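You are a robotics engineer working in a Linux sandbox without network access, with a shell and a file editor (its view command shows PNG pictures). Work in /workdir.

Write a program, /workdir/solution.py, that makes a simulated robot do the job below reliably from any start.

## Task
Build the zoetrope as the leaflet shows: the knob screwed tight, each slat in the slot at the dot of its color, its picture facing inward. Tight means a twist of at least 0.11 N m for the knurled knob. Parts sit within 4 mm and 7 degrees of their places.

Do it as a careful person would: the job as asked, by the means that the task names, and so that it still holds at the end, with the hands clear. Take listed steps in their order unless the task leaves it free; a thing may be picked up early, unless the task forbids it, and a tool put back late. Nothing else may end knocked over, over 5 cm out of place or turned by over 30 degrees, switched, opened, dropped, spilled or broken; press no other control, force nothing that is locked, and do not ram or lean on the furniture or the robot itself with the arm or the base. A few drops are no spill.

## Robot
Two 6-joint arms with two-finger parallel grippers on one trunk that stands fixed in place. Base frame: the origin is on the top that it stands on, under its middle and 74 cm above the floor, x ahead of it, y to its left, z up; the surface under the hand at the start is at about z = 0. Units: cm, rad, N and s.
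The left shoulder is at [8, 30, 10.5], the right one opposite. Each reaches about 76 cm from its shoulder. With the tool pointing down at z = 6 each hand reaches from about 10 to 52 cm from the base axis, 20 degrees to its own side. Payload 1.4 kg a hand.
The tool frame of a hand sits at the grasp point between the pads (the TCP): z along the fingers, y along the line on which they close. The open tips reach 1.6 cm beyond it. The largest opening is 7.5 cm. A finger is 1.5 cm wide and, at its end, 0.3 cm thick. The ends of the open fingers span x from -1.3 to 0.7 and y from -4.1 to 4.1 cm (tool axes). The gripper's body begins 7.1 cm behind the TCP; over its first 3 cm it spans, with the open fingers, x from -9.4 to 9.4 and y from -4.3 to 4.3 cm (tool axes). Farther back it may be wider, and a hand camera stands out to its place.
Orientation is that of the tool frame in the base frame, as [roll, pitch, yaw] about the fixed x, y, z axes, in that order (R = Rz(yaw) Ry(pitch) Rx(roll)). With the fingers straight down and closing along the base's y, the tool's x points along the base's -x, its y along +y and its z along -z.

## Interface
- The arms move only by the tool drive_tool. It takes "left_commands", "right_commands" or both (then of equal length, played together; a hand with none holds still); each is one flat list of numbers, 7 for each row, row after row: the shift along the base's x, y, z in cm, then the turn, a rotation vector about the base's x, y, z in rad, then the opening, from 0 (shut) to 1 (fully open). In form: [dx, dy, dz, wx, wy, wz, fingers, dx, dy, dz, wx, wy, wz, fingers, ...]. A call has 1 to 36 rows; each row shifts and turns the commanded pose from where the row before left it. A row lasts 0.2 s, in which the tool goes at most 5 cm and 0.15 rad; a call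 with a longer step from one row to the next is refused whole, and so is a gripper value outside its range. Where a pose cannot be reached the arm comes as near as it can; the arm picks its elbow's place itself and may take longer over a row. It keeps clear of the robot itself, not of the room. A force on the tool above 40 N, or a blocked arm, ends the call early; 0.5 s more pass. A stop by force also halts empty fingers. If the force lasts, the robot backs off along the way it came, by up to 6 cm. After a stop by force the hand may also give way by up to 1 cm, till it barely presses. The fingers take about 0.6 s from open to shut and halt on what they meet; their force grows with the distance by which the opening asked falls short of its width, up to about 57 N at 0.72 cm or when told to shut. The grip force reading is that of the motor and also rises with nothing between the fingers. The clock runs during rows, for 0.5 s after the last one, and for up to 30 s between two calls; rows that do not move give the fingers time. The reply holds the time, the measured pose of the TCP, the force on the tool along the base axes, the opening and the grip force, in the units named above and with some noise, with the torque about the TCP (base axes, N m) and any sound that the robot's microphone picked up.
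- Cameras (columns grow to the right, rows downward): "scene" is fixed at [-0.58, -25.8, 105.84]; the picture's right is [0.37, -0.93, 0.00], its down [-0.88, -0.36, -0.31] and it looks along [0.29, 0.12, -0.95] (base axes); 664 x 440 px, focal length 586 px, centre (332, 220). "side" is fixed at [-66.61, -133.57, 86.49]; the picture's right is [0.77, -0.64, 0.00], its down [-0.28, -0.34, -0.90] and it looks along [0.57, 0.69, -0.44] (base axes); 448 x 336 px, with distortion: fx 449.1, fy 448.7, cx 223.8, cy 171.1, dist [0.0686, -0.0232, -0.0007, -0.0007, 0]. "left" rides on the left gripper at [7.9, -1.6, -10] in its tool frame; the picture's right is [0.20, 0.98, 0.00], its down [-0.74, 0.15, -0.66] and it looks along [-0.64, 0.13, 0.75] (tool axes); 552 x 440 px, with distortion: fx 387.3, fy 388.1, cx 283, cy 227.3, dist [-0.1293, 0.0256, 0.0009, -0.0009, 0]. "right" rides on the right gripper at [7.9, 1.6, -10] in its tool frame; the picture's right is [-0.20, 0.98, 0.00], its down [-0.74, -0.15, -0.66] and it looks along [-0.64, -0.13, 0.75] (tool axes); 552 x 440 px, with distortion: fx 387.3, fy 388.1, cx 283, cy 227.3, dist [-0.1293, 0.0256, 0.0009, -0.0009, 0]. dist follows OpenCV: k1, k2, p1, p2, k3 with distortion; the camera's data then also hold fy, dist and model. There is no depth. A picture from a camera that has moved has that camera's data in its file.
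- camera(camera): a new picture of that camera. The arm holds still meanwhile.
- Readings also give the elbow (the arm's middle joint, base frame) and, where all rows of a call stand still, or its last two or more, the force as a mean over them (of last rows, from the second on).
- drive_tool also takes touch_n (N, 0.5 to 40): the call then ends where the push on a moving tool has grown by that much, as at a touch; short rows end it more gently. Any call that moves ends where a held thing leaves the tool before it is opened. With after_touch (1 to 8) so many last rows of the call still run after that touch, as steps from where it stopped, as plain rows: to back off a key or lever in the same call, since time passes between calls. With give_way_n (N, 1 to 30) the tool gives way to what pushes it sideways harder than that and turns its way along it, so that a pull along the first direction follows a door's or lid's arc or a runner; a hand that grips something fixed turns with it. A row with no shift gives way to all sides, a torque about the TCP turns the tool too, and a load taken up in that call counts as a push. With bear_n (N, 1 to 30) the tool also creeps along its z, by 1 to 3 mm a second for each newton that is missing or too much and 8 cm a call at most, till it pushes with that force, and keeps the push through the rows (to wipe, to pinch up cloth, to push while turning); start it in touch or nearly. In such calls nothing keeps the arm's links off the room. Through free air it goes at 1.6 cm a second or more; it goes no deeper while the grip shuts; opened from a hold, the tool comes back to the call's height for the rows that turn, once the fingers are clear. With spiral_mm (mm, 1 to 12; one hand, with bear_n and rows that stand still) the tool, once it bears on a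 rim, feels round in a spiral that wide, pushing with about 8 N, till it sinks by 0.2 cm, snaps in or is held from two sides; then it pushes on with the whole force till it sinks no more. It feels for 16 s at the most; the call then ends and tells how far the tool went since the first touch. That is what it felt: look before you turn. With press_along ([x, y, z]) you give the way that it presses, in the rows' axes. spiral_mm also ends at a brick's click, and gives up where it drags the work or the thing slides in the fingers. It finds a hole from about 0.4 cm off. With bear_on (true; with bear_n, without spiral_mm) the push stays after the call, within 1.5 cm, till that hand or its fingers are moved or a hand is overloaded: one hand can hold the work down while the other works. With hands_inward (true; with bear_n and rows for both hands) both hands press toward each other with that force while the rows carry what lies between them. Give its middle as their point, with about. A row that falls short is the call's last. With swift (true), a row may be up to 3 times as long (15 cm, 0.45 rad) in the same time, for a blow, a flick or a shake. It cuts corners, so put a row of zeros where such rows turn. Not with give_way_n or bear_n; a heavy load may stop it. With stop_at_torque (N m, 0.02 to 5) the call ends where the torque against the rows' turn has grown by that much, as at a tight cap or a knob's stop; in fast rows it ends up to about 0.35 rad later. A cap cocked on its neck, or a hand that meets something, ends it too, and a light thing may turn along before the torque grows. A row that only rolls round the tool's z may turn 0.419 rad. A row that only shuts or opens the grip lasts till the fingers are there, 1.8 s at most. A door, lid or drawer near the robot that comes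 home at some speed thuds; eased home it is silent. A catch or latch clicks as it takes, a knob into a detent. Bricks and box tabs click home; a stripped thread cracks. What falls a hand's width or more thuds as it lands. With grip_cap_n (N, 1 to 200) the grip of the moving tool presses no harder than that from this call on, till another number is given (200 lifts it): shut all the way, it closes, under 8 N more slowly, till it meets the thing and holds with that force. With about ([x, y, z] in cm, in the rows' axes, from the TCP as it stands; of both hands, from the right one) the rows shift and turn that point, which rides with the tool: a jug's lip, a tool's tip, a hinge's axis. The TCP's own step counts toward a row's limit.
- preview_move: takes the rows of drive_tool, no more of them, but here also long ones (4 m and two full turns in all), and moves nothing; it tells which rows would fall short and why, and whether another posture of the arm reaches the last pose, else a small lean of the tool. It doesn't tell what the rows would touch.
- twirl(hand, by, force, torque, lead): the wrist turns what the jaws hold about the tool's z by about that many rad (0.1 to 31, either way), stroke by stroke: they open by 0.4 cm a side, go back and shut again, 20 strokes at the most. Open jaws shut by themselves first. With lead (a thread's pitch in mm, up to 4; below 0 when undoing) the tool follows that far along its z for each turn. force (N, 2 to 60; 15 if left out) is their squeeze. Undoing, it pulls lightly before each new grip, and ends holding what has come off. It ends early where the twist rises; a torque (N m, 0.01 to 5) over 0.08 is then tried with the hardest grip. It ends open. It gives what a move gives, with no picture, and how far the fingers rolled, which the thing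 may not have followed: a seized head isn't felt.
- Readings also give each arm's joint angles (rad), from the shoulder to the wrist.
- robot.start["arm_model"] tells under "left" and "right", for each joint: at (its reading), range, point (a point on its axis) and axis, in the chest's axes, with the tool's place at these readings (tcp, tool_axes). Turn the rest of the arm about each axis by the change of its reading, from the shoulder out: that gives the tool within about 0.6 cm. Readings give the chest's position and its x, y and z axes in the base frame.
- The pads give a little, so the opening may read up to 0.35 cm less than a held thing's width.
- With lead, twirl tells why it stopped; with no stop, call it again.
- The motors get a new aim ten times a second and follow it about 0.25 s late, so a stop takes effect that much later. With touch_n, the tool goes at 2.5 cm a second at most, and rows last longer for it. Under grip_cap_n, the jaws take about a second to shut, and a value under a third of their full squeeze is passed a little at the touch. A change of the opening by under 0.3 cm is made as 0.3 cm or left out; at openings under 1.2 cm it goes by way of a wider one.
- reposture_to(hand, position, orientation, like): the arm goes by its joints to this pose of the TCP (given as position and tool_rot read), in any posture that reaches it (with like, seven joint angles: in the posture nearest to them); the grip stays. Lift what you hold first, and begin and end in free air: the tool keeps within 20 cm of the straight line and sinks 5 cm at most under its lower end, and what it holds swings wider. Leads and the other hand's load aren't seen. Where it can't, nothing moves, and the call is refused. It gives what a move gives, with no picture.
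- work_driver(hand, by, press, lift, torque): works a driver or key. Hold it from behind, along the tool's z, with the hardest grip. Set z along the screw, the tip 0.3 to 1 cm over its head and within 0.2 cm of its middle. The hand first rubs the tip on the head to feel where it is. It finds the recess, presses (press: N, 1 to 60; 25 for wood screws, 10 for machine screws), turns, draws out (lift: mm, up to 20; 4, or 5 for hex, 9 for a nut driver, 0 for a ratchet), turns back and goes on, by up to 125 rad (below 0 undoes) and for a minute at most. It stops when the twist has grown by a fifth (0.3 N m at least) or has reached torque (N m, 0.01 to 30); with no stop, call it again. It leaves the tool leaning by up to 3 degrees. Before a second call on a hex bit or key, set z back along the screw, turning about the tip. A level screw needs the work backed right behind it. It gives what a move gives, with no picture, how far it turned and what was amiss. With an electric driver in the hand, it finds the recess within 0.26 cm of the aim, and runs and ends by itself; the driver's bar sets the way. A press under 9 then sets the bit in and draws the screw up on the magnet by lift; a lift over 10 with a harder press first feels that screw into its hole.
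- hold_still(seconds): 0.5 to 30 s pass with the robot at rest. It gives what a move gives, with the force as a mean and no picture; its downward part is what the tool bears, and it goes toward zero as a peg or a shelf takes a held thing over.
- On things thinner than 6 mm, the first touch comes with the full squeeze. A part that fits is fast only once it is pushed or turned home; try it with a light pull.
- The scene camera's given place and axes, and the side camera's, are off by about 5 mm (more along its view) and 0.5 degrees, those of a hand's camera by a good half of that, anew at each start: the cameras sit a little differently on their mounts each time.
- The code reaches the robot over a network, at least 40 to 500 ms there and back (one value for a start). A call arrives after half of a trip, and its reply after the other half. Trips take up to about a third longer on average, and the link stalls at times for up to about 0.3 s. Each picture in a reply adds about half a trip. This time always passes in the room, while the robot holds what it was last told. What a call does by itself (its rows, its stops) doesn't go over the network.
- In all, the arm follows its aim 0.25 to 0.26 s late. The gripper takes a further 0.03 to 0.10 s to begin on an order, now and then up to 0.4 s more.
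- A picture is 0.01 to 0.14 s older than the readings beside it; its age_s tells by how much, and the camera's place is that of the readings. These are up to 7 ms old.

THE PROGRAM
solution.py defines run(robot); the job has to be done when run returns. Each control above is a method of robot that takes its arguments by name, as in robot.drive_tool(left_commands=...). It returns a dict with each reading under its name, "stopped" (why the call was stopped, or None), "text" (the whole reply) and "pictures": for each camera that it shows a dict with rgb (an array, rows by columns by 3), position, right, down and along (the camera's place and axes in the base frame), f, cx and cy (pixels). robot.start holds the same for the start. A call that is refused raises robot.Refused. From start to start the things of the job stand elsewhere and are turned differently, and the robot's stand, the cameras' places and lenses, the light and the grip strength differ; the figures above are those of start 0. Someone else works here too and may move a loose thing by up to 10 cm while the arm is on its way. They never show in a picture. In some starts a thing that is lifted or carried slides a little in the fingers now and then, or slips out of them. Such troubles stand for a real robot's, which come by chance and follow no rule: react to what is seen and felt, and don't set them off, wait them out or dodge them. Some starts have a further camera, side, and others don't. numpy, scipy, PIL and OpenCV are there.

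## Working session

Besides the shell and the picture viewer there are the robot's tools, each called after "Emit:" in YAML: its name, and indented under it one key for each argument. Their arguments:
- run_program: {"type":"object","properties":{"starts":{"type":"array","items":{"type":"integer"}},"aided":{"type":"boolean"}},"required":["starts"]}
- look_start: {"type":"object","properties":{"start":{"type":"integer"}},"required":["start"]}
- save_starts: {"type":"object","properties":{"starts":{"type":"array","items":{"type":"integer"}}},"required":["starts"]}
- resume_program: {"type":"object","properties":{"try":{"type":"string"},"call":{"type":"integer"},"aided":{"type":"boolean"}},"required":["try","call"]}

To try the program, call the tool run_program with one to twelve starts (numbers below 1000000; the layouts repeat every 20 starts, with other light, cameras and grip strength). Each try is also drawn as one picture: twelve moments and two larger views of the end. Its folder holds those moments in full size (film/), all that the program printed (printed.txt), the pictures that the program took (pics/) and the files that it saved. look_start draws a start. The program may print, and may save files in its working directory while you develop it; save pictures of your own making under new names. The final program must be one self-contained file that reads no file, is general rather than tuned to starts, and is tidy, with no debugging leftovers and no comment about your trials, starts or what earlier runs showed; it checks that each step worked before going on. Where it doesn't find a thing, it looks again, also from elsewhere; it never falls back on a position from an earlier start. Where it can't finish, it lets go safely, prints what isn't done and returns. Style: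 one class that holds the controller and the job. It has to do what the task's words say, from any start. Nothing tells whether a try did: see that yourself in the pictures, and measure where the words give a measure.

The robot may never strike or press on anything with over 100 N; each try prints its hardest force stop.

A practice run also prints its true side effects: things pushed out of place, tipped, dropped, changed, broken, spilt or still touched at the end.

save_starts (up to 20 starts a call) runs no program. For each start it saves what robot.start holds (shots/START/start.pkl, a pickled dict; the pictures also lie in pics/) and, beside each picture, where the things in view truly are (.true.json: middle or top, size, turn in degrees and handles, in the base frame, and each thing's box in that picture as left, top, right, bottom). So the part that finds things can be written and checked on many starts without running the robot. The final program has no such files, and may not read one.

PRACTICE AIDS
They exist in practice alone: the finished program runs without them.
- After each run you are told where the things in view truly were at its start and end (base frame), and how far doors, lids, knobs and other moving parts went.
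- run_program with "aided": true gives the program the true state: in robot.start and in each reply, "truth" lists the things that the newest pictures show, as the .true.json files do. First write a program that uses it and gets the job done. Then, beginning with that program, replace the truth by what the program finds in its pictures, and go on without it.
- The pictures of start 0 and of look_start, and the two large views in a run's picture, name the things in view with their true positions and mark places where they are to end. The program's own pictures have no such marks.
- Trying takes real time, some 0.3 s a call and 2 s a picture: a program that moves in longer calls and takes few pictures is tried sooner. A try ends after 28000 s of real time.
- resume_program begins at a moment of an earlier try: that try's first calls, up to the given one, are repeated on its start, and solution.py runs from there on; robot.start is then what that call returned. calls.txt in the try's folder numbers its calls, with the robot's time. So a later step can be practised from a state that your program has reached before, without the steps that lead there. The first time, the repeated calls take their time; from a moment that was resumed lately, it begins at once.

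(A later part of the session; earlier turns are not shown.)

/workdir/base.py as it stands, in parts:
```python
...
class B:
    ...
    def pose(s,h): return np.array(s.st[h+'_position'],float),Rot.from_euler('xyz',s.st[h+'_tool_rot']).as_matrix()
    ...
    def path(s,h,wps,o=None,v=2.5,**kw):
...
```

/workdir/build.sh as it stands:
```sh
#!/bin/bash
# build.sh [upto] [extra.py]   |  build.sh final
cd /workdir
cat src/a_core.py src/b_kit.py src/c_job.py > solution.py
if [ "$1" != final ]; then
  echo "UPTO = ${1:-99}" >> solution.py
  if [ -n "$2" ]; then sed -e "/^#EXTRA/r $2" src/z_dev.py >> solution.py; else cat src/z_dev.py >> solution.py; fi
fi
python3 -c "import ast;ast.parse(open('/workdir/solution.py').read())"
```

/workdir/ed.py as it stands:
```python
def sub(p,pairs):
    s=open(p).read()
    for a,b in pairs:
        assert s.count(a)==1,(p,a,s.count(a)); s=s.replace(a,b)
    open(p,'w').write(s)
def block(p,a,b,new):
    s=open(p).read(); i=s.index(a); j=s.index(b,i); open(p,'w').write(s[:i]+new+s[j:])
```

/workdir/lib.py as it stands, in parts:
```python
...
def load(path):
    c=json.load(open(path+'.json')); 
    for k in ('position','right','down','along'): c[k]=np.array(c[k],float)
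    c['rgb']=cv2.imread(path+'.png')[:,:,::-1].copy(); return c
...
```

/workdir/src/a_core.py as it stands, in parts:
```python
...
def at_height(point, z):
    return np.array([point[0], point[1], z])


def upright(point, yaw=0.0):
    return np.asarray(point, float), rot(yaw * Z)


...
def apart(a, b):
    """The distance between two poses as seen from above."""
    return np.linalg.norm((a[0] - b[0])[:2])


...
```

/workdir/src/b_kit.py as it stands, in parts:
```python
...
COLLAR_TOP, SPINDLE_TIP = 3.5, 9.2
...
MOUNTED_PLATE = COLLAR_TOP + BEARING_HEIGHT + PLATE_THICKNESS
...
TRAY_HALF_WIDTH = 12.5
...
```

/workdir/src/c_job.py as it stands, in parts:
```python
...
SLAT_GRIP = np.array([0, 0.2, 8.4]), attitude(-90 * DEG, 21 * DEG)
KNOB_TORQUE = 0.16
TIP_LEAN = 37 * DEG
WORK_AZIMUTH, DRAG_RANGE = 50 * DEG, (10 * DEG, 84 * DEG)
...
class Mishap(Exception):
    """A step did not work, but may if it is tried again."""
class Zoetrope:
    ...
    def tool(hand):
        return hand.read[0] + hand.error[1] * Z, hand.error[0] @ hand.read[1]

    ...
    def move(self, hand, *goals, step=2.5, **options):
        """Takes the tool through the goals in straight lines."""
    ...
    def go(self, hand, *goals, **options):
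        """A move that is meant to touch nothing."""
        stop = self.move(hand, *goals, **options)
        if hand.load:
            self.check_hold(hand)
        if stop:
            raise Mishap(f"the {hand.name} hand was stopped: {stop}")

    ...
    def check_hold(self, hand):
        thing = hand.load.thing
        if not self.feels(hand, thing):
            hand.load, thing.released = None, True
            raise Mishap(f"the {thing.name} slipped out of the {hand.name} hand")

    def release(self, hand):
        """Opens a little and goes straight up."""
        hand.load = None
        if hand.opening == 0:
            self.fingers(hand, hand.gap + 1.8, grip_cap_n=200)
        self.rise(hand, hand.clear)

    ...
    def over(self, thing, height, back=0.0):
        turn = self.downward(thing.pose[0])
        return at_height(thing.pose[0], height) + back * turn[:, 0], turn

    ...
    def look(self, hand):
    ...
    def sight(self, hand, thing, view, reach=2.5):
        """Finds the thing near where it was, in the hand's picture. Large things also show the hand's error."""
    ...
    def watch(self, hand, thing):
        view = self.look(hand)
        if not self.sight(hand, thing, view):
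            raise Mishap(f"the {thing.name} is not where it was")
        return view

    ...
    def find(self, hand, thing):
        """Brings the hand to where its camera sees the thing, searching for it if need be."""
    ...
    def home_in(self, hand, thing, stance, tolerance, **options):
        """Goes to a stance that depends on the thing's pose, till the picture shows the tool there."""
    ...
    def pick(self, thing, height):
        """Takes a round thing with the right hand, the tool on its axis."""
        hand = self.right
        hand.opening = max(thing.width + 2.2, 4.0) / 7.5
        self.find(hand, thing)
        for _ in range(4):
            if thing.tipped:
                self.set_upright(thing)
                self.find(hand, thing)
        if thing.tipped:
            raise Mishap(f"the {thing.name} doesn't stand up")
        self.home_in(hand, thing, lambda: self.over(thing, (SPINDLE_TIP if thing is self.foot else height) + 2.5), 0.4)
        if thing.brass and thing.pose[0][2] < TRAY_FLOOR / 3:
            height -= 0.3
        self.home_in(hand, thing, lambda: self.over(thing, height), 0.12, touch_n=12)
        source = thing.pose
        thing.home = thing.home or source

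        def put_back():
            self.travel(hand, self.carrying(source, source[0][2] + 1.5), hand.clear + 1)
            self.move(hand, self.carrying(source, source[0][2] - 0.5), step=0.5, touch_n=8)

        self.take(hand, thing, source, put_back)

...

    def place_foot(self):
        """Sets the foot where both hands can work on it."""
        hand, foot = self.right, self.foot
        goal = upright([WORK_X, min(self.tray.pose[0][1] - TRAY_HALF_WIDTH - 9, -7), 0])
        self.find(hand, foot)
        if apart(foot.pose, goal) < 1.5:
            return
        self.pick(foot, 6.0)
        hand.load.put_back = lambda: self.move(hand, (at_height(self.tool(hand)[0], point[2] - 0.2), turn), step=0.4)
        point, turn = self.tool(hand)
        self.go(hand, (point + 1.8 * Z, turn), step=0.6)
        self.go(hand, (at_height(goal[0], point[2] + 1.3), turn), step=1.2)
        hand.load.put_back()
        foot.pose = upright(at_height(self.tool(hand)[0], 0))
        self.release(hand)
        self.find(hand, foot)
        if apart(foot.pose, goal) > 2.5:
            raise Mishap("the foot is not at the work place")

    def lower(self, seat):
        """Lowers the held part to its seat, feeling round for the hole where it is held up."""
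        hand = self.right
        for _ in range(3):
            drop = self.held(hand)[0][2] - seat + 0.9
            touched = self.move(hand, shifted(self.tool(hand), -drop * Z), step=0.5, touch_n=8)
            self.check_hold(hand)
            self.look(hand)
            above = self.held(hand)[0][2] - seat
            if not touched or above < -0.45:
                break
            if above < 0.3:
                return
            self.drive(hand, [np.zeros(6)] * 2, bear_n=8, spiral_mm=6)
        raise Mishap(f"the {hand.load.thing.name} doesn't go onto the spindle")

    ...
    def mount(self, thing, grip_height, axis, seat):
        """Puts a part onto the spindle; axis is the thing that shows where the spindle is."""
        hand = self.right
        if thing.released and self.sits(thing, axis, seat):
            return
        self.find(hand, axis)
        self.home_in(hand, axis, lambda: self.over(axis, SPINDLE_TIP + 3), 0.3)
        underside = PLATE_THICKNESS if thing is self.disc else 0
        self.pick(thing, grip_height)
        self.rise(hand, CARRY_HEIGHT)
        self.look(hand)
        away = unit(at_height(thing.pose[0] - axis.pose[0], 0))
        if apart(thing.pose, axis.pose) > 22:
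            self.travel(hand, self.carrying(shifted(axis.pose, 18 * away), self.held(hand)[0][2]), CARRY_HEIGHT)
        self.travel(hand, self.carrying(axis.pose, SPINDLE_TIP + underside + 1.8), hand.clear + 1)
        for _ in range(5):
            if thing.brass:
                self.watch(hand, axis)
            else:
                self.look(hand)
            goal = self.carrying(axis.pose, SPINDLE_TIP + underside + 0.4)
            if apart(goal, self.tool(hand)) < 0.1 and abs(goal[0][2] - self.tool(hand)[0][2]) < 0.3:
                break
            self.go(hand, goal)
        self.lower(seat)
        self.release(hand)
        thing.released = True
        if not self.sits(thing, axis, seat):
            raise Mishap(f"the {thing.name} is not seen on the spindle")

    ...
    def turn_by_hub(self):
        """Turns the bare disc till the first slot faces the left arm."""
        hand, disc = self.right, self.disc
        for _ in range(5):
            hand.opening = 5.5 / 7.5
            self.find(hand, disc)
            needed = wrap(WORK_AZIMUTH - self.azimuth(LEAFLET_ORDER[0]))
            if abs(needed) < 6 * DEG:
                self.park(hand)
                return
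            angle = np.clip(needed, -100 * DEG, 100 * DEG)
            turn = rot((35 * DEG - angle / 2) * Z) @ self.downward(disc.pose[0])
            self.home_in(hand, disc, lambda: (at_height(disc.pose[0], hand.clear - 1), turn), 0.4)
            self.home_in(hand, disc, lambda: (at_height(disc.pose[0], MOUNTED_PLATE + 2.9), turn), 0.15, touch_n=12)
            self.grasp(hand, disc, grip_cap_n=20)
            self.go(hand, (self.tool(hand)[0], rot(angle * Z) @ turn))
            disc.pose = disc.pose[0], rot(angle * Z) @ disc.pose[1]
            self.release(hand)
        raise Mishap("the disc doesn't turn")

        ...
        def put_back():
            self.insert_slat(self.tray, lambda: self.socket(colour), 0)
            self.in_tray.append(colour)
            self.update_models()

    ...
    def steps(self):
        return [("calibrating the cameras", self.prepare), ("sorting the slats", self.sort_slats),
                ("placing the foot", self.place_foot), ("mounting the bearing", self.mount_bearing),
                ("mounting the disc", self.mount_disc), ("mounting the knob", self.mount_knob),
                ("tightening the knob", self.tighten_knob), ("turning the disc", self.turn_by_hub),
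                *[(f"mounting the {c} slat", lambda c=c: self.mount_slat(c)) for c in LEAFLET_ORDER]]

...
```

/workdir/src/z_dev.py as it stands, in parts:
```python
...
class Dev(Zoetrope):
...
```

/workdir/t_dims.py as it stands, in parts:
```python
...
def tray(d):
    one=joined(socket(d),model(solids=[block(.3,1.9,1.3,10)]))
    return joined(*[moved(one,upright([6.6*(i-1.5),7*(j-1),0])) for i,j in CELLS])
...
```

```bash
cd /workdir && cat > /tmp/e6.py <<'EOF'
import sys; sys.path.insert(0,'/workdir')
from ed import *
p='src/c_job.py'
block(p,"    def place_foot(self):","    def lower(self, seat):",'''    def set_at_work_place(self, thing):
        """Sets the foot where both hands can work on it, by its spindle or by the mounted disc."""
        hand = self.right
        goal = upright([WORK_X, min(self.tray.pose[0][1] - TRAY_HALF_WIDTH - 9, -7), 0])
        self.find(hand, thing)
        if apart(thing.pose, goal) < 2.5:
            return
        self.pick(thing, SPINDLE_GRIP if thing is self.foot else HUB_GRIP)
        point, turn = self.tool(hand)
        hand.load.put_back = lambda: self.move(hand, (at_height(self.tool(hand)[0], point[2] - 0.2), turn), step=0.4)
        self.go(hand, (point + 1.8 * Z, turn), step=0.6)
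        self.go(hand, (at_height(goal[0], point[2] + 1.3), turn), step=1.2)
        hand.load.put_back()
        thing.pose = at_height(self.tool(hand)[0], thing.height), thing.pose[1]
        self.release(hand)
        self.find(hand, thing)
        if apart(thing.pose, goal) > 2.5:
            raise Mishap("the foot is not at the work place")

''')
sub(p,[("(SPINDLE_TIP if thing is self.foot else height) + 2.5), 0.4)","(SPINDLE_TIP + 0.5 if height >= SPINDLE_GRIP else height) + 2.5), 0.4)"),
("KNOB_TORQUE = 0.16\n","SPINDLE_GRIP, HUB_GRIP = 6.8, MOUNTED_PLATE + 2.9\nKNOB_TORQUE = 0.16\n"),
("(at_height(disc.pose[0], MOUNTED_PLATE + 2.9), turn)","(at_height(disc.pose[0], HUB_GRIP), turn)"),
('("placing the foot", self.place_foot), ("mounting the bearing", self.mount_bearing),','("placing the foot", lambda: self.set_at_work_place(self.foot)), ("mounting the bearing", self.mount_bearing),'),
('''        self.find(hand, axis)
        self.home_in(hand, axis, lambda: self.over(axis, SPINDLE_TIP + 3), 0.3)
''','''        if axis is self.foot:
            self.set_at_work_place(axis)
        else:
            self.find(hand, axis)
        self.home_in(hand, axis, lambda: self.over(axis, SPINDLE_TIP + 3), 0.3)
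'''),
('''            hand.opening = 5.5 / 7.5
            self.find(hand, disc)
''','''            hand.opening = 5.5 / 7.5
            self.set_at_work_place(disc)
'''),
('''            self.check_hold(hand)
            self.watch(hand, holder)
            if abs(''','''            self.check_hold(hand)
            self.sight(hand, holder, self.look(hand))
            if abs('''),
])
EOF
python3 /tmp/e6.py; cat > x_move.py <<'EOF'
_saw = Dev.set_at_work_place
def _shifted_work(self, thing):
    global WORK_X
    WORK_X = {'placing the foot': 27, 'mounting the bearing': 22, 'mounting the disc': 27}.get(S.step, 20)
    _saw(self, thing)
Dev.set_at_work_place = _shifted_work
EOF
./build.sh 10 x_move.py
```

```text
(no output)
```

Emit:
run_program:
  starts: [403,466,487]
  aided: true

```text
start 403: the program ran to its end; ended at 568 s after 240 calls; force stops 0; side effects: none; picture: runs/023_start403/film.png
truly, at the start (base frame, cm): zoetrope foot middle [33.1, -17.5, 4.6], turned 143.0 degrees; brass bearing middle [25.4, -39.0, 1.1], turned 95.0 degrees; slotted disc middle [39.3, -42.7, 1.9], turned -85.0 degrees; red slat middle [32.1, 9.9, 5.4], turned -88.0 degrees; orange slat middle [45.0, 17.4, 5.4], turned -88.0 degrees; yellow slat middle [25.3, 16.6, 5.4], turned -88.0 degrees; green slat middle [38.7, 10.2, 5.4], turned -88.0 degrees; teal slat middle [25.8, 2.6, 5.4], turned -88.0 degrees; blue slat middle [45.6, 3.4, 5.4], turned -88.0 degrees; purple slat middle [32.4, 2.9, 5.4], turned -88.0 degrees; pink slat middle [25.5, 9.6, 5.4], turned -88.0 degrees; brown slat middle [38.4, 17.2, 5.4], turned -88.0 degrees; white slat middle [31.9, 16.9, 5.4], turned -88.0 degrees; knurled knob middle [26.3, -48.9, 1.5], turned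 95.0 degrees; red audio plug middle [39.1, 30.4, 1.1], turned 90.0 degrees; green audio plug middle [39.1, 26.0, 1.1], turned 90.0 degrees
truly, at the end (base frame, cm): zoetrope foot middle [20.6, -11.8, 4.6], turned 143.0 degrees; brass bearing middle [20.6, -11.8, 4.2], turned 167.0 degrees; slotted disc middle [20.6, -11.7, 6.4], turned -76.0 degrees; red slat middle [27.1, -10.2, 10.5], turned -76.0 degrees; orange slat middle [26.7, -14.2, 10.5], turned -112.0 degrees; yellow slat middle [25.3, 16.6, 5.4], turned -88.0 degrees; green slat middle [38.7, 10.2, 5.4], turned -88.0 degrees; teal slat middle [25.8, 2.6, 5.4], turned -88.0 degrees; blue slat middle [45.6, 3.4, 5.4], turned -88.0 degrees; purple slat middle [32.4, 2.9, 5.4], turned -88.0 degrees; pink slat middle [25.6, 9.6, 5.4], turned -88.0 degrees; brown slat middle [38.5, 17.2, 5.4], turned -88.0 degrees; white slat middle [31.9, 16.9, 5.4], turned -88.0 degrees; knurled knob middle [20.6, -11.8, 9.1], turned -180.0 degrees; yellow audio lead middle [31.1, 40.6, 0.6]; zoetrope tray middle [35.3, -43.1, 0.6], turned -85.0 degrees
The zoetrope is built.

start 466: the program ran to its end; ended at 469 s after 252 calls; force stops 0; side effects: none; picture: runs/023_start466/film.png
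truly, at the start (base frame, cm): zoetrope foot middle [31.0, -15.4, 4.6], turned 78.0 degrees; brass bearing middle [19.0, -34.6, 1.1], turned 93.0 degrees; slotted disc middle [32.8, -38.9, 1.9], turned -87.0 degrees; red slat middle [26.4, 19.5, 5.4], turned -90.0 degrees; orange slat middle [39.6, 26.5, 5.4], turned -90.0 degrees; yellow slat middle [19.8, 26.5, 5.4], turned -90.0 degrees; green slat middle [33.0, 19.5, 5.4], turned -90.0 degrees; teal slat middle [19.8, 12.5, 5.4], turned -90.0 degrees; blue slat middle [39.6, 12.5, 5.4], turned -90.0 degrees; purple slat middle [26.4, 12.5, 5.4], turned -90.0 degrees; pink slat middle [19.8, 19.5, 5.4], turned -90.0 degrees; brown slat middle [33.0, 26.5, 5.4], turned -90.0 degrees; white slat middle [26.4, 26.5, 5.4], turned -90.0 degrees; knurled knob middle [19.5, -44.6, 1.5], turned 93.0 degrees; green audio plug middle [34.1, 36.0, 1.1], turned 90.0 degrees; green audio plug middle [39.1, 38.4, 1.1], turned 90.0 degrees
truly, at the end (base frame, cm): zoetrope foot middle [20.1, -6.8, 4.6], turned 78.0 degrees; brass bearing middle [20.1, -6.8, 4.2], turned 162.0 degrees; slotted disc middle [20.2, -6.8, 6.4], turned -76.0 degrees; red slat middle [26.8, -5.1, 10.5], turned -76.0 degrees; orange slat middle [26.3, -9.2, 10.5], turned -112.0 degrees; yellow slat middle [19.8, 26.5, 5.4], turned -90.0 degrees; green slat middle [33.0, 19.5, 5.4], turned -90.0 degrees; teal slat middle [19.8, 12.5, 5.4], turned -90.0 degrees; blue slat middle [39.6, 12.5, 5.4], turned -90.0 degrees; purple slat middle [26.4, 12.5, 5.4], turned -90.0 degrees; pink slat middle [19.8, 19.5, 5.4], turned -90.0 degrees; brown slat middle [33.0, 26.5, 5.4], turned -90.0 degrees; white slat middle [26.4, 26.5, 5.4], turned -90.0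 degrees; knurled knob middle [20.1, -6.8, 9.1], turned -174.0 degrees; blue audio plug middle [34.1, 44.8, 1.1], turned 90.0 degrees; yellow audio plug middle [34.1, 49.2, 1.1], turned 90.0 degrees
The zoetrope is built.

start 487: the program ran to its end; ended at 508 s after 251 calls; force stops 0; side effects: none; picture: runs/023_start487/film.png
truly, at the start (base frame, cm): zoetrope foot middle [34.8, -21.0, 4.6], turned -152.0 degrees; brass bearing middle [19.4, -40.1, 1.1], turned 93.0 degrees; slotted disc middle [33.1, -44.4, 1.9], turned -87.0 degrees; red slat middle [26.1, 14.6, 5.4], turned -88.0 degrees; orange slat middle [39.0, 22.1, 5.4], turned -88.0 degrees; yellow slat middle [19.2, 21.4, 5.4], turned -88.0 degrees; green slat middle [32.7, 14.9, 5.4], turned -88.0 degrees; teal slat middle [19.7, 7.4, 5.4], turned -88.0 degrees; blue slat middle [39.5, 8.1, 5.4], turned -88.0 degrees; purple slat middle [26.3, 7.7, 5.4], turned -88.0 degrees; pink slat middle [19.5, 14.4, 5.4], turned -88.0 degrees; brown slat middle [32.4, 21.9, 5.4], turned -88.0 degrees; white slat middle [25.8, 21.6, 5.4], turned -88.0 degrees; knurled knob middle [19.9, -50.1, 1.5], turned 93.0 degrees; green audio plug middle [39.1, 33.4, 1.1], turned 90.0 degrees; green audio plug middle [34.1, 31.0, 1.1], turned 90.0 degrees
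truly, at the end (base frame, cm): zoetrope foot middle [20.2, -7.3, 4.6], turned -152.0 degrees; brass bearing middle [20.2, -7.3, 4.2], turned 177.0 degrees; slotted disc middle [20.2, -7.3, 6.4], turned -77.0 degrees; red slat middle [26.6, -5.8, 10.5], turned -77.0 degrees; orange slat middle [26.4, -9.9, 10.5], turned -113.0 degrees; yellow slat middle [19.2, 21.4, 5.4], turned -88.0 degrees; green slat middle [32.7, 14.9, 5.4], turned -88.0 degrees; teal slat middle [19.7, 7.4, 5.4], turned -88.0 degrees; blue slat middle [39.5, 8.1, 5.4], turned -88.0 degrees; purple slat middle [26.3, 7.7, 5.4], turned -88.0 degrees; pink slat middle [19.5, 14.4, 5.4], turned -88.0 degrees; brown slat middle [32.4, 21.9, 5.4], turned -88.0 degrees; white slat middle [25.8, 21.6, 5.4], turned -88.0 degrees; knurled knob middle [20.2, -7.3, 9.1], turned -163.0 degrees; yellow audio plug middle [34.1, 44.2, 1.1], turned 90.0 degrees; yellow audio lead middle [26.1, 45.6, 0.6]
The zoetrope is built.
```

```bash
cd /workdir && ./build.sh final && python3 - <<'EOF'
import ast,re,collections
src=open('solution.py').read(); t=ast.parse(src)
names=set()
for n in ast.walk(t):
    if isinstance(n,(ast.FunctionDef,ast.ClassDef)): names.add(n.name)
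    if isinstance(n,ast.Name) and isinstance(n.ctx,ast.Store): names.add(n.id)
    if isinstance(n,ast.Attribute) and isinstance(n.ctx,ast.Store): names.add(n.attr)
    if isinstance(n,ast.keyword) and n.arg: names.add(n.arg)
    if isinstance(n,ast.arg): names.add(n.arg)
    if isinstance(n,ast.alias): names.add(n.asname or n.name)
print('once:',[k for k in sorted(names) if len(re.findall(r'\b'+k+r'\b',src))<2])
for f in ast.walk(t):
    if isinstance(f,ast.FunctionDef):
        st={n.id for n in ast.walk(f) if isinstance(n,ast.Name) and isinstance(n.ctx,ast.Store)}|{a.arg for a in f.args.args}
        ld={n.id for n in ast.walk(f) if isinstance(n,ast.Name) and isinstance(n.ctx,ast.Load)}
        if st-ld-{'_'}: print(f.name,st-ld)
L=src.split('\n'); print(len(L),'lines; over 120:',sum(len(l)>120 for l in L),'max',max(map(len,L)))
EOF
grep -n "#" solution.py | cut -c1-140
```

```text
once: ['__init__', 'bear_n', 'borderMode', 'force', 'lead', 'spiral_mm', 'torque']
1437 lines; over 120: 28 max 131
22:# ---------------------------------------------------------------- geometry
98:# ---------------------------------------------------------------- the arms' reach
147:# ---------------------------------------------------------------- models
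148:# An edge sample is five vectors: point, tangent, outward direction, the step in colour when
149:# going outward (zero: any), and a direction from which it has to be seen (zero: any).
150:# A probe is two points and the contrast from the first to the second. A solid is a set of planes.
151:# A profile is a turned shape, whose edges depend on the view: its corners, step in colour and pose.
240:# ---------------------------------------------------------------- pictures
430:# ---------------------------------------------------------------- the kit
622:# ---------------------------------------------------------------- the job
634:# How far a pose may be off, as three shifts and three turns.
680:    # ------------------------------------------------------------ moving
803:    # ------------------------------------------------------------ seeing
1020:    # ------------------------------------------------------------ foot, bearing, disc and knob
1213:    # ------------------------------------------------------------ slats
1395:    # ------------------------------------------------------------ the whole job
```

Emit:
run_program:
  starts: [1000,1001,1002,1003,1004,1005,1006,1007,1008,1009]

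```text
start 1000: the program ran to its end; ended at 755 s after 401 calls; force stops 0; side effects: none; picture: runs/024_start1000/film.png
truly, at the start (base frame, cm): zoetrope foot middle [26.3, -18.4, 4.6], turned -7.0 degrees; brass bearing middle [20.0, -38.1, 1.1], turned 88.0 degrees; slotted disc middle [33.3, -43.6, 1.9], turned -92.0 degrees; red slat middle [26.4, 14.5, 5.4], turned -90.0 degrees; orange slat middle [39.6, 21.5, 5.4], turned -90.0 degrees; yellow slat middle [19.8, 21.5, 5.4], turned -90.0 degrees; green slat middle [33.0, 14.5, 5.4], turned -90.0 degrees; teal slat middle [19.8, 7.5, 5.4], turned -90.0 degrees; blue slat middle [39.6, 7.5, 5.4], turned -90.0 degrees; purple slat middle [26.4, 7.5, 5.4], turned -90.0 degrees; pink slat middle [19.8, 14.5, 5.4], turned -90.0 degrees; brown slat middle [33.0, 21.5, 5.4], turned -90.0 degrees; white slat middle [26.4, 21.5, 5.4], turned -90.0 degrees; knurled knob middle [19.6, -48.1, 1.5], turned 88.0 degrees; green audio plug middle [39.1, 33.4, 1.1], turned 90.0 degrees; green audio plug middle [34.1, 31.0, 1.1], turned 90.0 degrees
truly, at the end (base frame, cm): zoetrope foot middle [20.0, -6.6, 4.6], turned -7.0 degrees; brass bearing middle [20.0, -6.6, 4.2], turned 155.0 degrees; slotted disc middle [20.0, -6.6, 6.4], turned 68.0 degrees; red slat middle [13.9, -4.1, 10.5], turned 68.0 degrees; orange slat middle [16.3, -0.6, 10.5], turned 32.0 degrees; yellow slat middle [20.5, 0.0, 10.5], turned -4.0 degrees; green slat middle [24.3, -1.5, 10.5], turned -40.0 degrees; teal slat middle [26.4, -5.0, 10.5], turned -76.0 degrees; blue slat middle [26.1, -9.1, 10.5], turned -112.0 degrees; purple slat middle [23.7, -12.5, 10.5], turned -148.0 degrees; pink slat middle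 [19.5, -13.6, 10.5], turned 176.0 degrees; brown slat middle [15.5, -11.9, 10.5], turned 140.0 degrees; white slat middle [13.4, -8.2, 10.5], turned 104.0 degrees; knurled knob middle [20.0, -6.6, 9.1], turned -163.0 degrees; yellow audio plug middle [34.1, 44.2, 1.1], turned 90.0 degrees; yellow audio lead middle [26.1, 45.6, 0.6]
The zoetrope is built.

start 1001: the program ran to its end; ended at 838 s after 430 calls; force stops 0; side effects: none; picture: runs/024_start1001/film.png
truly, at the start (base frame, cm): zoetrope foot middle [41.3, -28.0, 4.6], turned 85.0 degrees; brass bearing middle [25.7, -44.9, 1.1], turned 88.0 degrees; slotted disc middle [39.1, -50.3, 1.9], turned -92.0 degrees; red slat middle [31.4, 9.5, 5.4], turned -90.0 degrees; orange slat middle [44.6, 16.5, 5.4], turned -90.0 degrees; yellow slat middle [24.8, 16.5, 5.4], turned -90.0 degrees; green slat middle [38.0, 9.5, 5.4], turned -90.0 degrees; teal slat middle [24.8, 2.5, 5.4], turned -90.0 degrees; blue slat middle [44.6, 2.5, 5.4], turned -90.0 degrees; purple slat middle [31.4, 2.5, 5.4], turned -90.0 degrees; pink slat middle [24.8, 9.5, 5.4], turned -90.0 degrees; brown slat middle [38.0, 16.5, 5.4], turned -90.0 degrees; white slat middle [31.4, 16.5, 5.4], turned -90.0 degrees; knurled knob middle [25.4, -54.9, 1.5], turned 88.0 degrees; red audio plug middle [39.1, 30.4, 1.1], turned 90.0 degrees; green audio plug middle [39.1, 26.0, 1.1], turned 90.0 degrees
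truly, at the end (base frame, cm): zoetrope foot middle [20.2, -13.1, 4.6], turned 84.0 degrees; brass bearing middle [20.2, -13.2, 4.2], turned 174.0 degrees; slotted disc middle [20.2, -13.2, 6.4], turned 69.0 degrees; red slat middle [13.7, -10.7, 10.5], turned 69.0 degrees; orange slat middle [16.5, -7.5, 10.5], turned 33.0 degrees; yellow slat middle [20.5, -6.6, 10.5], turned -3.0 degrees; green slat middle [24.4, -7.9, 10.5], turned -38.0 degrees; teal slat middle [26.7, -11.4, 10.5], turned -75.0 degrees; blue slat middle [26.6, -15.6, 10.5], turned -111.0 degrees; purple slat middle [24.0, -18.9, 10.5], turned -147.0 degrees; pink slat middle [19.9, -20.2, 10.5], turned 177.0 degrees; brown slat middle [16.0, -18.5, 10.5], turned 141.0 degrees; white slat middle [13.6, -15.0, 10.5], turned 105.0 degrees; knurled knob middle [20.2, -13.1, 9.1], turned -165.0 degrees; yellow audio lead middle [31.1, 40.6, 0.6]; zoetrope tray middle [35.1, -50.2, 0.6], turned -92.0 degrees
mounting the disc: the disc is not where it was
The zoetrope is built.

start 1002: the program ran to its end; ended at 695 s after 441 calls; force stops 0; side effects: none; picture: runs/024_start1002/film.png
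truly, at the start (base frame, cm): zoetrope foot middle [35.3, -14.6, 4.6], turned 22.0 degrees; brass bearing middle [25.0, -43.6, 1.1], turned 94.0 degrees; slotted disc middle [38.8, -47.7, 1.9], turned -86.0 degrees; red slat middle [31.4, 9.6, 5.4], turned -94.0 degrees; orange slat middle [45.0, 15.7, 5.4], turned -94.0 degrees; yellow slat middle [25.3, 17.0, 5.4], turned -94.0 degrees; green slat middle [38.0, 9.2, 5.4], turned -94.0 degrees; teal slat middle [24.3, 3.1, 5.4], turned -94.0 degrees; blue slat middle [44.1, 1.7, 5.4], turned -94.0 degrees; purple slat middle [30.9, 2.6, 5.4], turned -94.0 degrees; pink slat middle [24.8, 10.1, 5.4], turned -94.0 degrees; brown slat middle [38.5, 16.1, 5.4], turned -94.0 degrees; white slat middle [31.9, 16.6, 5.4], turned -94.0 degrees; knurled knob middle [25.6, -53.6, 1.5], turned 94.0 degrees; red audio plug middle [39.1, 30.4, 1.1], turned 90.0 degrees; green audio plug middle [39.1, 26.0, 1.1], turned 90.0 degrees
truly, at the end (base frame, cm): zoetrope foot middle [20.4, -12.3, 4.6], turned 22.0 degrees; brass bearing middle [20.4, -12.4, 4.2], turned 176.0 degrees; slotted disc middle [20.4, -12.4, 6.4], turned 68.0 degrees; red slat middle [14.3, -9.9, 10.5], turned 68.0 degrees; orange slat middle [16.7, -6.4, 10.5], turned 32.0 degrees; yellow slat middle [20.9, -5.8, 10.5], turned -4.0 degrees; green slat middle [24.8, -7.2, 10.5], turned -40.0 degrees; teal slat middle [27.0, -10.8, 10.5], turned -76.0 degrees; blue slat middle [26.7, -15.0, 10.5], turned -113.0 degrees; purple slat middle [24.0, -18.2, 10.5], turned -148.0 degrees; pink slat middle [19.9, -19.3, 10.5], turned 176.0 degrees; brown slat middle [16.0, -17.6, 10.5], turned 140.0 degrees; white slat middle [13.6, -14.0, 10.5], turned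 104.0 degrees; knurled knob middle [20.4, -12.3, 9.1], turned -163.0 degrees; yellow audio lead middle [31.1, 40.6, 0.6]; zoetrope tray middle [34.8, -47.9, 0.6], turned -86.0 degrees
The zoetrope is built.

start 1003: the program ran to its end; ended at 726 s after 426 calls; force stops 0; side effects: none; picture: runs/024_start1003/film.png
truly, at the start (base frame, cm): zoetrope foot middle [33.1, -17.5, 4.6], turned 143.0 degrees; brass bearing middle [25.4, -39.0, 1.1], turned 95.0 degrees; slotted disc middle [39.3, -42.7, 1.9], turned -85.0 degrees; red slat middle [32.1, 9.9, 5.4], turned -88.0 degrees; orange slat middle [45.0, 17.4, 5.4], turned -88.0 degrees; yellow slat middle [25.3, 16.6, 5.4], turned -88.0 degrees; green slat middle [38.7, 10.2, 5.4], turned -88.0 degrees; teal slat middle [25.8, 2.6, 5.4], turned -88.0 degrees; blue slat middle [45.6, 3.4, 5.4], turned -88.0 degrees; purple slat middle [32.4, 2.9, 5.4], turned -88.0 degrees; pink slat middle [25.5, 9.6, 5.4], turned -88.0 degrees; brown slat middle [38.4, 17.2, 5.4], turned -88.0 degrees; white slat middle [31.9, 16.9, 5.4], turned -88.0 degrees; knurled knob middle [26.3, -48.9, 1.5], turned 95.0 degrees; red audio plug middle [39.1, 30.4, 1.1], turned 90.0 degrees; green audio plug middle [39.1, 26.0, 1.1], turned 90.0 degrees
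truly, at the end (base frame, cm): zoetrope foot middle [20.5, -12.0, 4.6], turned 143.0 degrees; brass bearing middle [20.4, -12.1, 4.2], turned 158.0 degrees; slotted disc middle [20.4, -12.1, 6.4], turned 68.0 degrees; red slat middle [14.3, -9.6, 10.5], turned 68.0 degrees; orange slat middle [16.7, -6.2, 10.5], turned 32.0 degrees; yellow slat middle [20.9, -5.1, 10.5], turned -4.0 degrees; green slat middle [24.8, -6.8, 10.5], turned -39.0 degrees; teal slat middle [27.1, -10.4, 10.5], turned -76.0 degrees; blue slat middle [26.8, -14.6, 10.5], turned -112.0 degrees; purple slat middle [24.1, -17.8, 10.5], turned -148.0 degrees; pink slat middle [20.0, -19.1, 10.5], turned 176.0 degrees; brown slat middle [16.0, -17.5, 10.5], turned 140.0 degrees; white slat middle [13.9, -13.8, 10.5], turned 104.0 degrees; knurled knob middle [20.5, -12.0, 9.1], turned -162.0 degrees; yellow audio lead middle [31.1, 40.6, 0.6]; zoetrope tray middle [35.3, -43.1, 0.6], turned -85.0 degrees
The zoetrope is built.

start 1004: the program ran to its end; ended at 189 s after 128 calls; force stops 0; side effects: none; picture: runs/024_start1004/film.png
truly, at the start (base frame, cm): zoetrope foot middle [23.9, -9.3, 4.6], turned 8.0 degrees; brass bearing middle [20.0, -35.6, 1.1], turned 79.0 degrees; slotted disc middle [32.2, -43.2, 1.9], turned -101.0 degrees; red slat middle [25.1, 15.3, 5.4], turned -90.0 degrees; orange slat middle [38.3, 22.3, 5.4], turned -90.0 degrees; yellow slat middle [18.5, 22.3, 5.4], turned -90.0 degrees; green slat middle [31.7, 15.3, 5.4], turned -90.0 degrees; teal slat middle [18.5, 8.3, 5.4], turned -90.0 degrees; blue slat middle [38.3, 8.3, 5.4], turned -90.0 degrees; purple slat middle [25.1, 8.3, 5.4], turned -90.0 degrees; pink slat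 middle [18.5, 15.3, 5.4], turned -90.0 degrees; brown slat middle [31.7, 22.3, 5.4], turned -90.0 degrees; white slat middle [25.1, 22.3, 5.4], turned -90.0 degrees; knurled knob middle [18.0, -45.4, 1.5], turned 79.0 degrees; green audio plug middle [39.1, 33.4, 1.1], turned 90.0 degrees; green audio plug middle [34.1, 31.0, 1.1], turned 90.0 degrees
truly, at the end (base frame, cm): zoetrope foot middle [20.6, -7.4, 4.6], turned 8.0 degrees; brass bearing middle [23.4, -30.5, 1.5], turned 119.0 degrees; slotted disc middle [30.0, -41.2, 1.9], turned -101.0 degrees; red slat middle [25.1, 15.3, 5.4], turned -90.0 degrees; orange slat middle [38.3, 22.3, 5.4], turned -90.0 degrees; yellow slat middle [18.5, 22.3, 5.4], turned -90.0 degrees; green slat middle [31.7, 15.3, 5.4], turned -90.0 degrees; teal slat middle [18.5, 8.3, 5.4], turned -90.0 degrees; blue slat middle [38.3, 8.3, 5.4], turned -90.0 degrees; purple slat middle [25.1, 8.3, 5.4], turned -90.0 degrees; pink slat middle [18.5, 15.3, 5.4], turned -90.0 degrees; brown slat middle [31.7, 22.3, 5.4], turned -90.0 degrees; white slat middle [25.1, 22.3, 5.4], turned -90.0 degrees; knurled knob middle [18.0, -45.4, 1.5], turned 79.0 degrees; yellow audio plug middle [34.1, 44.2, 1.1], turned 90.0 degrees; yellow audio lead middle [26.1, 45.6, 0.6]
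mounting the bearing: the bearing slipped out of the right hand
mounting the bearing: the bearing is not where it was
mounting the bearing: the bearing is not where it was
mounting the bearing: the bearing is not where it was
mounting the bearing: the bearing is not where it was
Not done: mounting the bearing, mounting the disc, mounting the knob, tightening the knob, turning the disc, mounting the orange slat, mounting the red slat, mounting the white slat, mounting the brown slat, mounting the pink slat, mounting the yellow slat, mounting the purple slat, mounting the blue slat, mounting the teal slat, mounting the green slat

start 1005: the program ran to its end; ended at 906 s after 410 calls; force stops 0; side effects: none; picture: runs/024_start1005/film.png
truly, at the start (base frame, cm): zoetrope foot middle [29.1, -18.7, 4.6], turned -124.0 degrees; brass bearing middle [26.0, -42.5, 1.1], turned 84.0 degrees; slotted disc middle [38.9, -48.9, 1.9], turned -96.0 degrees; red slat middle [28.3, 9.9, 5.4], turned -88.0 degrees; orange slat middle [41.4, 17.3, 5.4], turned -88.0 degrees; yellow slat middle [21.6, 16.7, 5.4], turned -88.0 degrees; green slat middle [34.9, 10.1, 5.4], turned -88.0 degrees; teal slat middle [21.9, 2.7, 5.4], turned -88.0 degrees; blue slat middle [41.7, 3.3, 5.4], turned -88.0 degrees; purple slat middle [28.5, 2.9, 5.4], turned -88.0 degrees; pink slat middle [21.8, 9.7, 5.4], turned -88.0 degrees; brown slat middle [34.8, 17.1, 5.4], turned -88.0 degrees; white slat middle [28.2, 16.9, 5.4], turned -88.0 degrees; knurled knob middle [24.9, -52.4, 1.5], turned 84.0 degrees; red audio plug middle [39.1, 30.4, 1.1], turned 90.0 degrees; green audio plug middle [39.1, 26.0, 1.1], turned 90.0 degrees
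truly, at the end (base frame, cm): zoetrope foot middle [20.2, -11.7, 4.6], turned -124.0 degrees; brass bearing middle [20.2, -11.7, 4.2], turned 159.0 degrees; slotted disc middle [20.2, -11.7, 6.4], turned 69.0 degrees; red slat middle [13.7, -9.3, 10.5], turned 69.0 degrees; orange slat middle [16.4, -5.9, 10.5], turned 33.0 degrees; yellow slat middle [20.5, -5.1, 10.5], turned -3.0 degrees; green slat middle [24.5, -6.4, 10.5], turned -39.0 degrees; teal slat middle [27.0, -9.9, 10.5], turned -75.0 degrees; blue slat middle [26.8, -14.2, 10.5], turned -111.0 degrees; purple slat middle [23.9, -17.4, 10.5], turned -147.0 degrees; pink slat middle [19.9, -18.3, 10.5], turned 177.0 degrees; brown slat middle [16.1, -16.9, 10.5], turned 141.0 degrees; white slat middle [13.7, -13.5, 10.5], turned 105.0 degrees; knurled knob middle [20.2, -11.7, 9.1], turned -162.0 degrees; yellow audio lead middle [31.1, 40.6, 0.6]; zoetrope tray middle [34.9, -48.5, 0.6], turned -96.0 degrees
The zoetrope is built.

start 1006: the program ran to its end; ended at 810 s after 405 calls; force stops 0; side effects: none; picture: runs/024_start1006/film.png
truly, at the start (base frame, cm): zoetrope foot middle [31.0, -15.4, 4.6], turned 78.0 degrees; brass bearing middle [19.0, -34.6, 1.1], turned 93.0 degrees; slotted disc middle [32.8, -38.9, 1.9], turned -87.0 degrees; red slat middle [26.4, 19.5, 5.4], turned -90.0 degrees; orange slat middle [39.6, 26.5, 5.4], turned -90.0 degrees; yellow slat middle [19.8, 26.5, 5.4], turned -90.0 degrees; green slat middle [33.0, 19.5, 5.4], turned -90.0 degrees; teal slat middle [19.8, 12.5, 5.4], turned -90.0 degrees; blue slat middle [39.6, 12.5, 5.4], turned -90.0 degrees; purple slat middle [26.4, 12.5, 5.4], turned -90.0 degrees; pink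 slat middle [19.8, 19.5, 5.4], turned -90.0 degrees; brown slat middle [33.0, 26.5, 5.4], turned -90.0 degrees; white slat middle [26.4, 26.5, 5.4], turned -90.0 degrees; knurled knob middle [19.5, -44.6, 1.5], turned 93.0 degrees; green audio plug middle [34.1, 36.0, 1.1], turned 90.0 degrees; green audio plug middle [39.1, 38.4, 1.1], turned 90.0 degrees
truly, at the end (base frame, cm): zoetrope foot middle [20.2, -6.8, 4.6], turned 78.0 degrees; brass bearing middle [20.2, -6.9, 4.2], turned 150.0 degrees; slotted disc middle [20.2, -6.9, 6.4], turned 68.0 degrees; red slat middle [13.9, -4.3, 10.5], turned 68.0 degrees; orange slat middle [16.7, -1.3, 10.5], turned 32.0 degrees; yellow slat middle [20.6, -0.2, 10.5], turned -4.0 degrees; green slat middle [24.5, -1.6, 10.5], turned -40.0 degrees; teal slat middle [26.8, -5.2, 10.5], turned -76.0 degrees; blue slat middle [26.5, -9.4, 10.5], turned -112.0 degrees; purple slat middle [23.9, -12.8, 10.5], turned -148.0 degrees; pink slat middle [19.7, -13.8, 10.5], turned 176.0 degrees; brown slat middle [15.7, -12.2, 10.5], turned 140.0 degrees; white slat middle [13.4, -8.6, 10.5], turned 104.0 degrees; knurled knob middle [20.2, -6.8, 9.1], turned -163.0 degrees; blue audio plug middle [34.1, 44.8, 1.1], turned 90.0 degrees; yellow audio plug middle [34.1, 49.2, 1.1], turned 90.0 degrees
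The zoetrope is built.

start 1007: the program ran to its end; ended at 699 s after 455 calls; force stops 0; side effects: none; picture: runs/024_start1007/film.png
truly, at the start (base frame, cm): zoetrope foot middle [34.8, -21.0, 4.6], turned -152.0 degrees; brass bearing middle [19.4, -40.1, 1.1], turned 93.0 degrees; slotted disc middle [33.1, -44.4, 1.9], turned -87.0 degrees; red slat middle [26.1, 14.6, 5.4], turned -88.0 degrees; orange slat middle [39.0, 22.1, 5.4], turned -88.0 degrees; yellow slat middle [19.2, 21.4, 5.4], turned -88.0 degrees; green slat middle [32.7, 14.9, 5.4], turned -88.0 degrees; teal slat middle [19.7, 7.4, 5.4], turned -88.0 degrees; blue slat middle [39.5, 8.1, 5.4], turned -88.0 degrees; purple slat middle [26.3, 7.7, 5.4], turned -88.0 degrees; pink slat middle [19.5, 14.4, 5.4], turned -88.0 degrees; brown slat middle [32.4, 21.9, 5.4], turned -88.0 degrees; white slat middle [25.8, 21.6, 5.4], turned -88.0 degrees; knurled knob middle [19.9, -50.1, 1.5], turned 93.0 degrees; green audio plug middle [39.1, 33.4, 1.1], turned 90.0 degrees; green audio plug middle [34.1, 31.0, 1.1], turned 90.0 degrees
truly, at the end (base frame, cm): zoetrope foot middle [20.1, -7.4, 4.6], turned -153.0 degrees; brass bearing middle [20.1, -7.4, 4.2], turned 178.0 degrees; slotted disc middle [20.1, -7.4, 6.4], turned 68.0 degrees; red slat middle [13.6, -4.8, 10.5], turned 68.0 degrees; orange slat middle [16.6, -1.8, 10.5], turned 32.0 degrees; yellow slat middle [20.6, -0.4, 10.5], turned -4.0 degrees; green slat middle [24.5, -2.2, 10.5], turned -40.0 degrees; teal slat middle [26.9, -5.7, 10.5], turned -76.0 degrees; blue slat middle [26.4, -9.9, 10.5], turned -112.0 degrees; purple slat middle [23.6, -13.0, 10.5], turned -148.0 degrees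; pink slat middle [19.6, -14.3, 10.5], turned 176.0 degrees; brown slat middle [15.7, -12.6, 10.5], turned 140.0 degrees; white slat middle [13.3, -9.1, 10.5], turned 104.0 degrees; knurled knob middle [20.1, -7.4, 9.1], turned -153.0 degrees; yellow audio plug middle [34.1, 44.2, 1.1], turned 90.0 degrees; zoetrope tray middle [29.1, -44.6, 0.6], turned -87.0 degrees
mounting the bearing: the bearing slipped out of the right hand
The zoetrope is built.

start 1008: the program ran to its end; ended at 784 s after 457 calls; force stops 0; side effects: none; picture: runs/024_start1008/film.png
truly, at the start (base frame, cm): zoetrope foot middle [34.0, -18.6, 4.6], turned -61.0 degrees; brass bearing middle [24.0, -40.6, 1.1], turned 88.0 degrees; slotted disc middle [37.3, -46.1, 1.9], turned -92.0 degrees; red slat middle [28.5, 10.2, 5.4], turned -91.0 degrees; orange slat middle [41.8, 17.1, 5.4], turned -91.0 degrees; yellow slat middle [22.0, 17.3, 5.4], turned -91.0 degrees; green slat middle [35.1, 10.1, 5.4], turned -91.0 degrees; teal slat middle [21.8, 3.3, 5.4], turned -91.0 degrees; blue slat middle [41.6, 3.1, 5.4], turned -91.0 degrees; purple slat middle [28.4, 3.2, 5.4], turned -91.0 degrees; pink slat middle [21.9, 10.3, 5.4], turned -91.0 degrees; brown slat middle [35.2, 17.1, 5.4], turned -91.0 degrees; white slat middle [28.6, 17.2, 5.4], turned -91.0 degrees; knurled knob middle [23.6, -50.6, 1.5], turned 88.0 degrees; red audio plug middle [39.1, 30.4, 1.1], turned 90.0 degrees; green audio plug middle [39.1, 26.0, 1.1], turned 90.0 degrees
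truly, at the end (base frame, cm): zoetrope foot middle [20.8, -11.6, 4.6], turned -63.0 degrees; brass bearing middle [20.8, -11.6, 4.2], turned 167.0 degrees; slotted disc middle [20.8, -11.7, 6.4], turned 69.0 degrees; red slat middle [14.7, -9.3, 10.5], turned 69.0 degrees; orange slat middle [17.2, -6.1, 10.5], turned 33.0 degrees; yellow slat middle [21.1, -5.1, 10.5], turned -3.0 degrees; green slat middle [25.3, -6.2, 10.5], turned -39.0 degrees; teal slat middle [27.4, -9.9, 10.5], turned -75.0 degrees; blue slat middle [27.2, -14.1, 10.5], turned -111.0 degrees; purple slat middle [24.4, -17.2, 10.5], turned -147.0 degrees; pink slat middle [20.5, -18.4, 10.5], turned 177.0 degrees; brown slat middle [16.6, -17.0, 10.5], turned 141.0 degrees; white slat middle [14.2, -13.4, 10.5], turned 105.0 degrees; knurled knob middle [20.8, -11.6, 9.1], turned -163.0 degrees; zoetrope tray middle [33.3, -45.9, 0.6], turned -92.0 degrees; yellow audio lead middle [31.1, 40.6, 0.6]
The zoetrope is built.

start 1009: the program ran to its end; ended at 838 s after 430 calls; force stops 0; side effects: none; picture: runs/024_start1009/film.png
truly, at the start (base frame, cm): zoetrope foot middle [41.9, -15.4, 4.6], turned -12.0 degrees; brass bearing middle [25.7, -31.3, 1.1], turned 88.0 degrees; slotted disc middle [39.0, -36.8, 1.9], turned -92.0 degrees; red slat middle [31.0, 19.4, 5.4], turned -92.0 degrees; orange slat middle [44.4, 26.0, 5.4], turned -92.0 degrees; yellow slat middle [24.6, 26.6, 5.4], turned -92.0 degrees; green slat middle [37.6, 19.2, 5.4], turned -92.0 degrees; teal slat middle [24.2, 12.6, 5.4], turned -92.0 degrees; blue slat middle [44.0, 12.0, 5.4], turned -92.0 degrees; purple slat middle [30.8, 12.4, 5.4], turned -92.0 degrees; pink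 slat middle [24.4, 19.6, 5.4], turned -92.0 degrees; brown slat middle [37.8, 26.2, 5.4], turned -92.0 degrees; white slat middle [31.2, 26.4, 5.4], turned -92.0 degrees; knurled knob middle [25.3, -41.2, 1.5], turned 88.0 degrees; green audio plug middle [39.1, 36.0, 1.1], turned 90.0 degrees; zoetrope tray middle [35.0, -36.6, 0.6], turned -92.0 degrees
truly, at the end (base frame, cm): zoetrope foot middle [20.2, -8.0, 4.6], turned -14.0 degrees; brass bearing middle [20.2, -8.0, 4.2], turned 141.0 degrees; slotted disc middle [20.2, -8.0, 6.4], turned 70.0 degrees; red slat middle [14.0, -5.8, 10.5], turned 70.0 degrees; orange slat middle [16.3, -2.2, 10.5], turned 34.0 degrees; yellow slat middle [20.4, -1.2, 10.5], turned -2.0 degrees; green slat middle [24.4, -2.7, 10.5], turned -37.0 degrees; teal slat middle [26.9, -6.1, 10.5], turned -74.0 degrees; blue slat middle [26.7, -10.3, 10.5], turned -110.0 degrees; purple slat middle [24.1, -13.7, 10.5], turned -146.0 degrees; pink slat middle [20.0, -15.0, 10.5], turned 178.0 degrees; brown slat middle [16.0, -13.6, 10.5], turned 142.0 degrees; white slat middle [13.5, -10.0, 10.5], turned 106.0 degrees; knurled knob middle [20.2, -8.0, 9.1], turned 178.0 degrees; blue audio lead middle [31.1, 46.2, 0.6]; red audio lead middle [31.1, 41.8, 0.6]
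The zoetrope is built.
```

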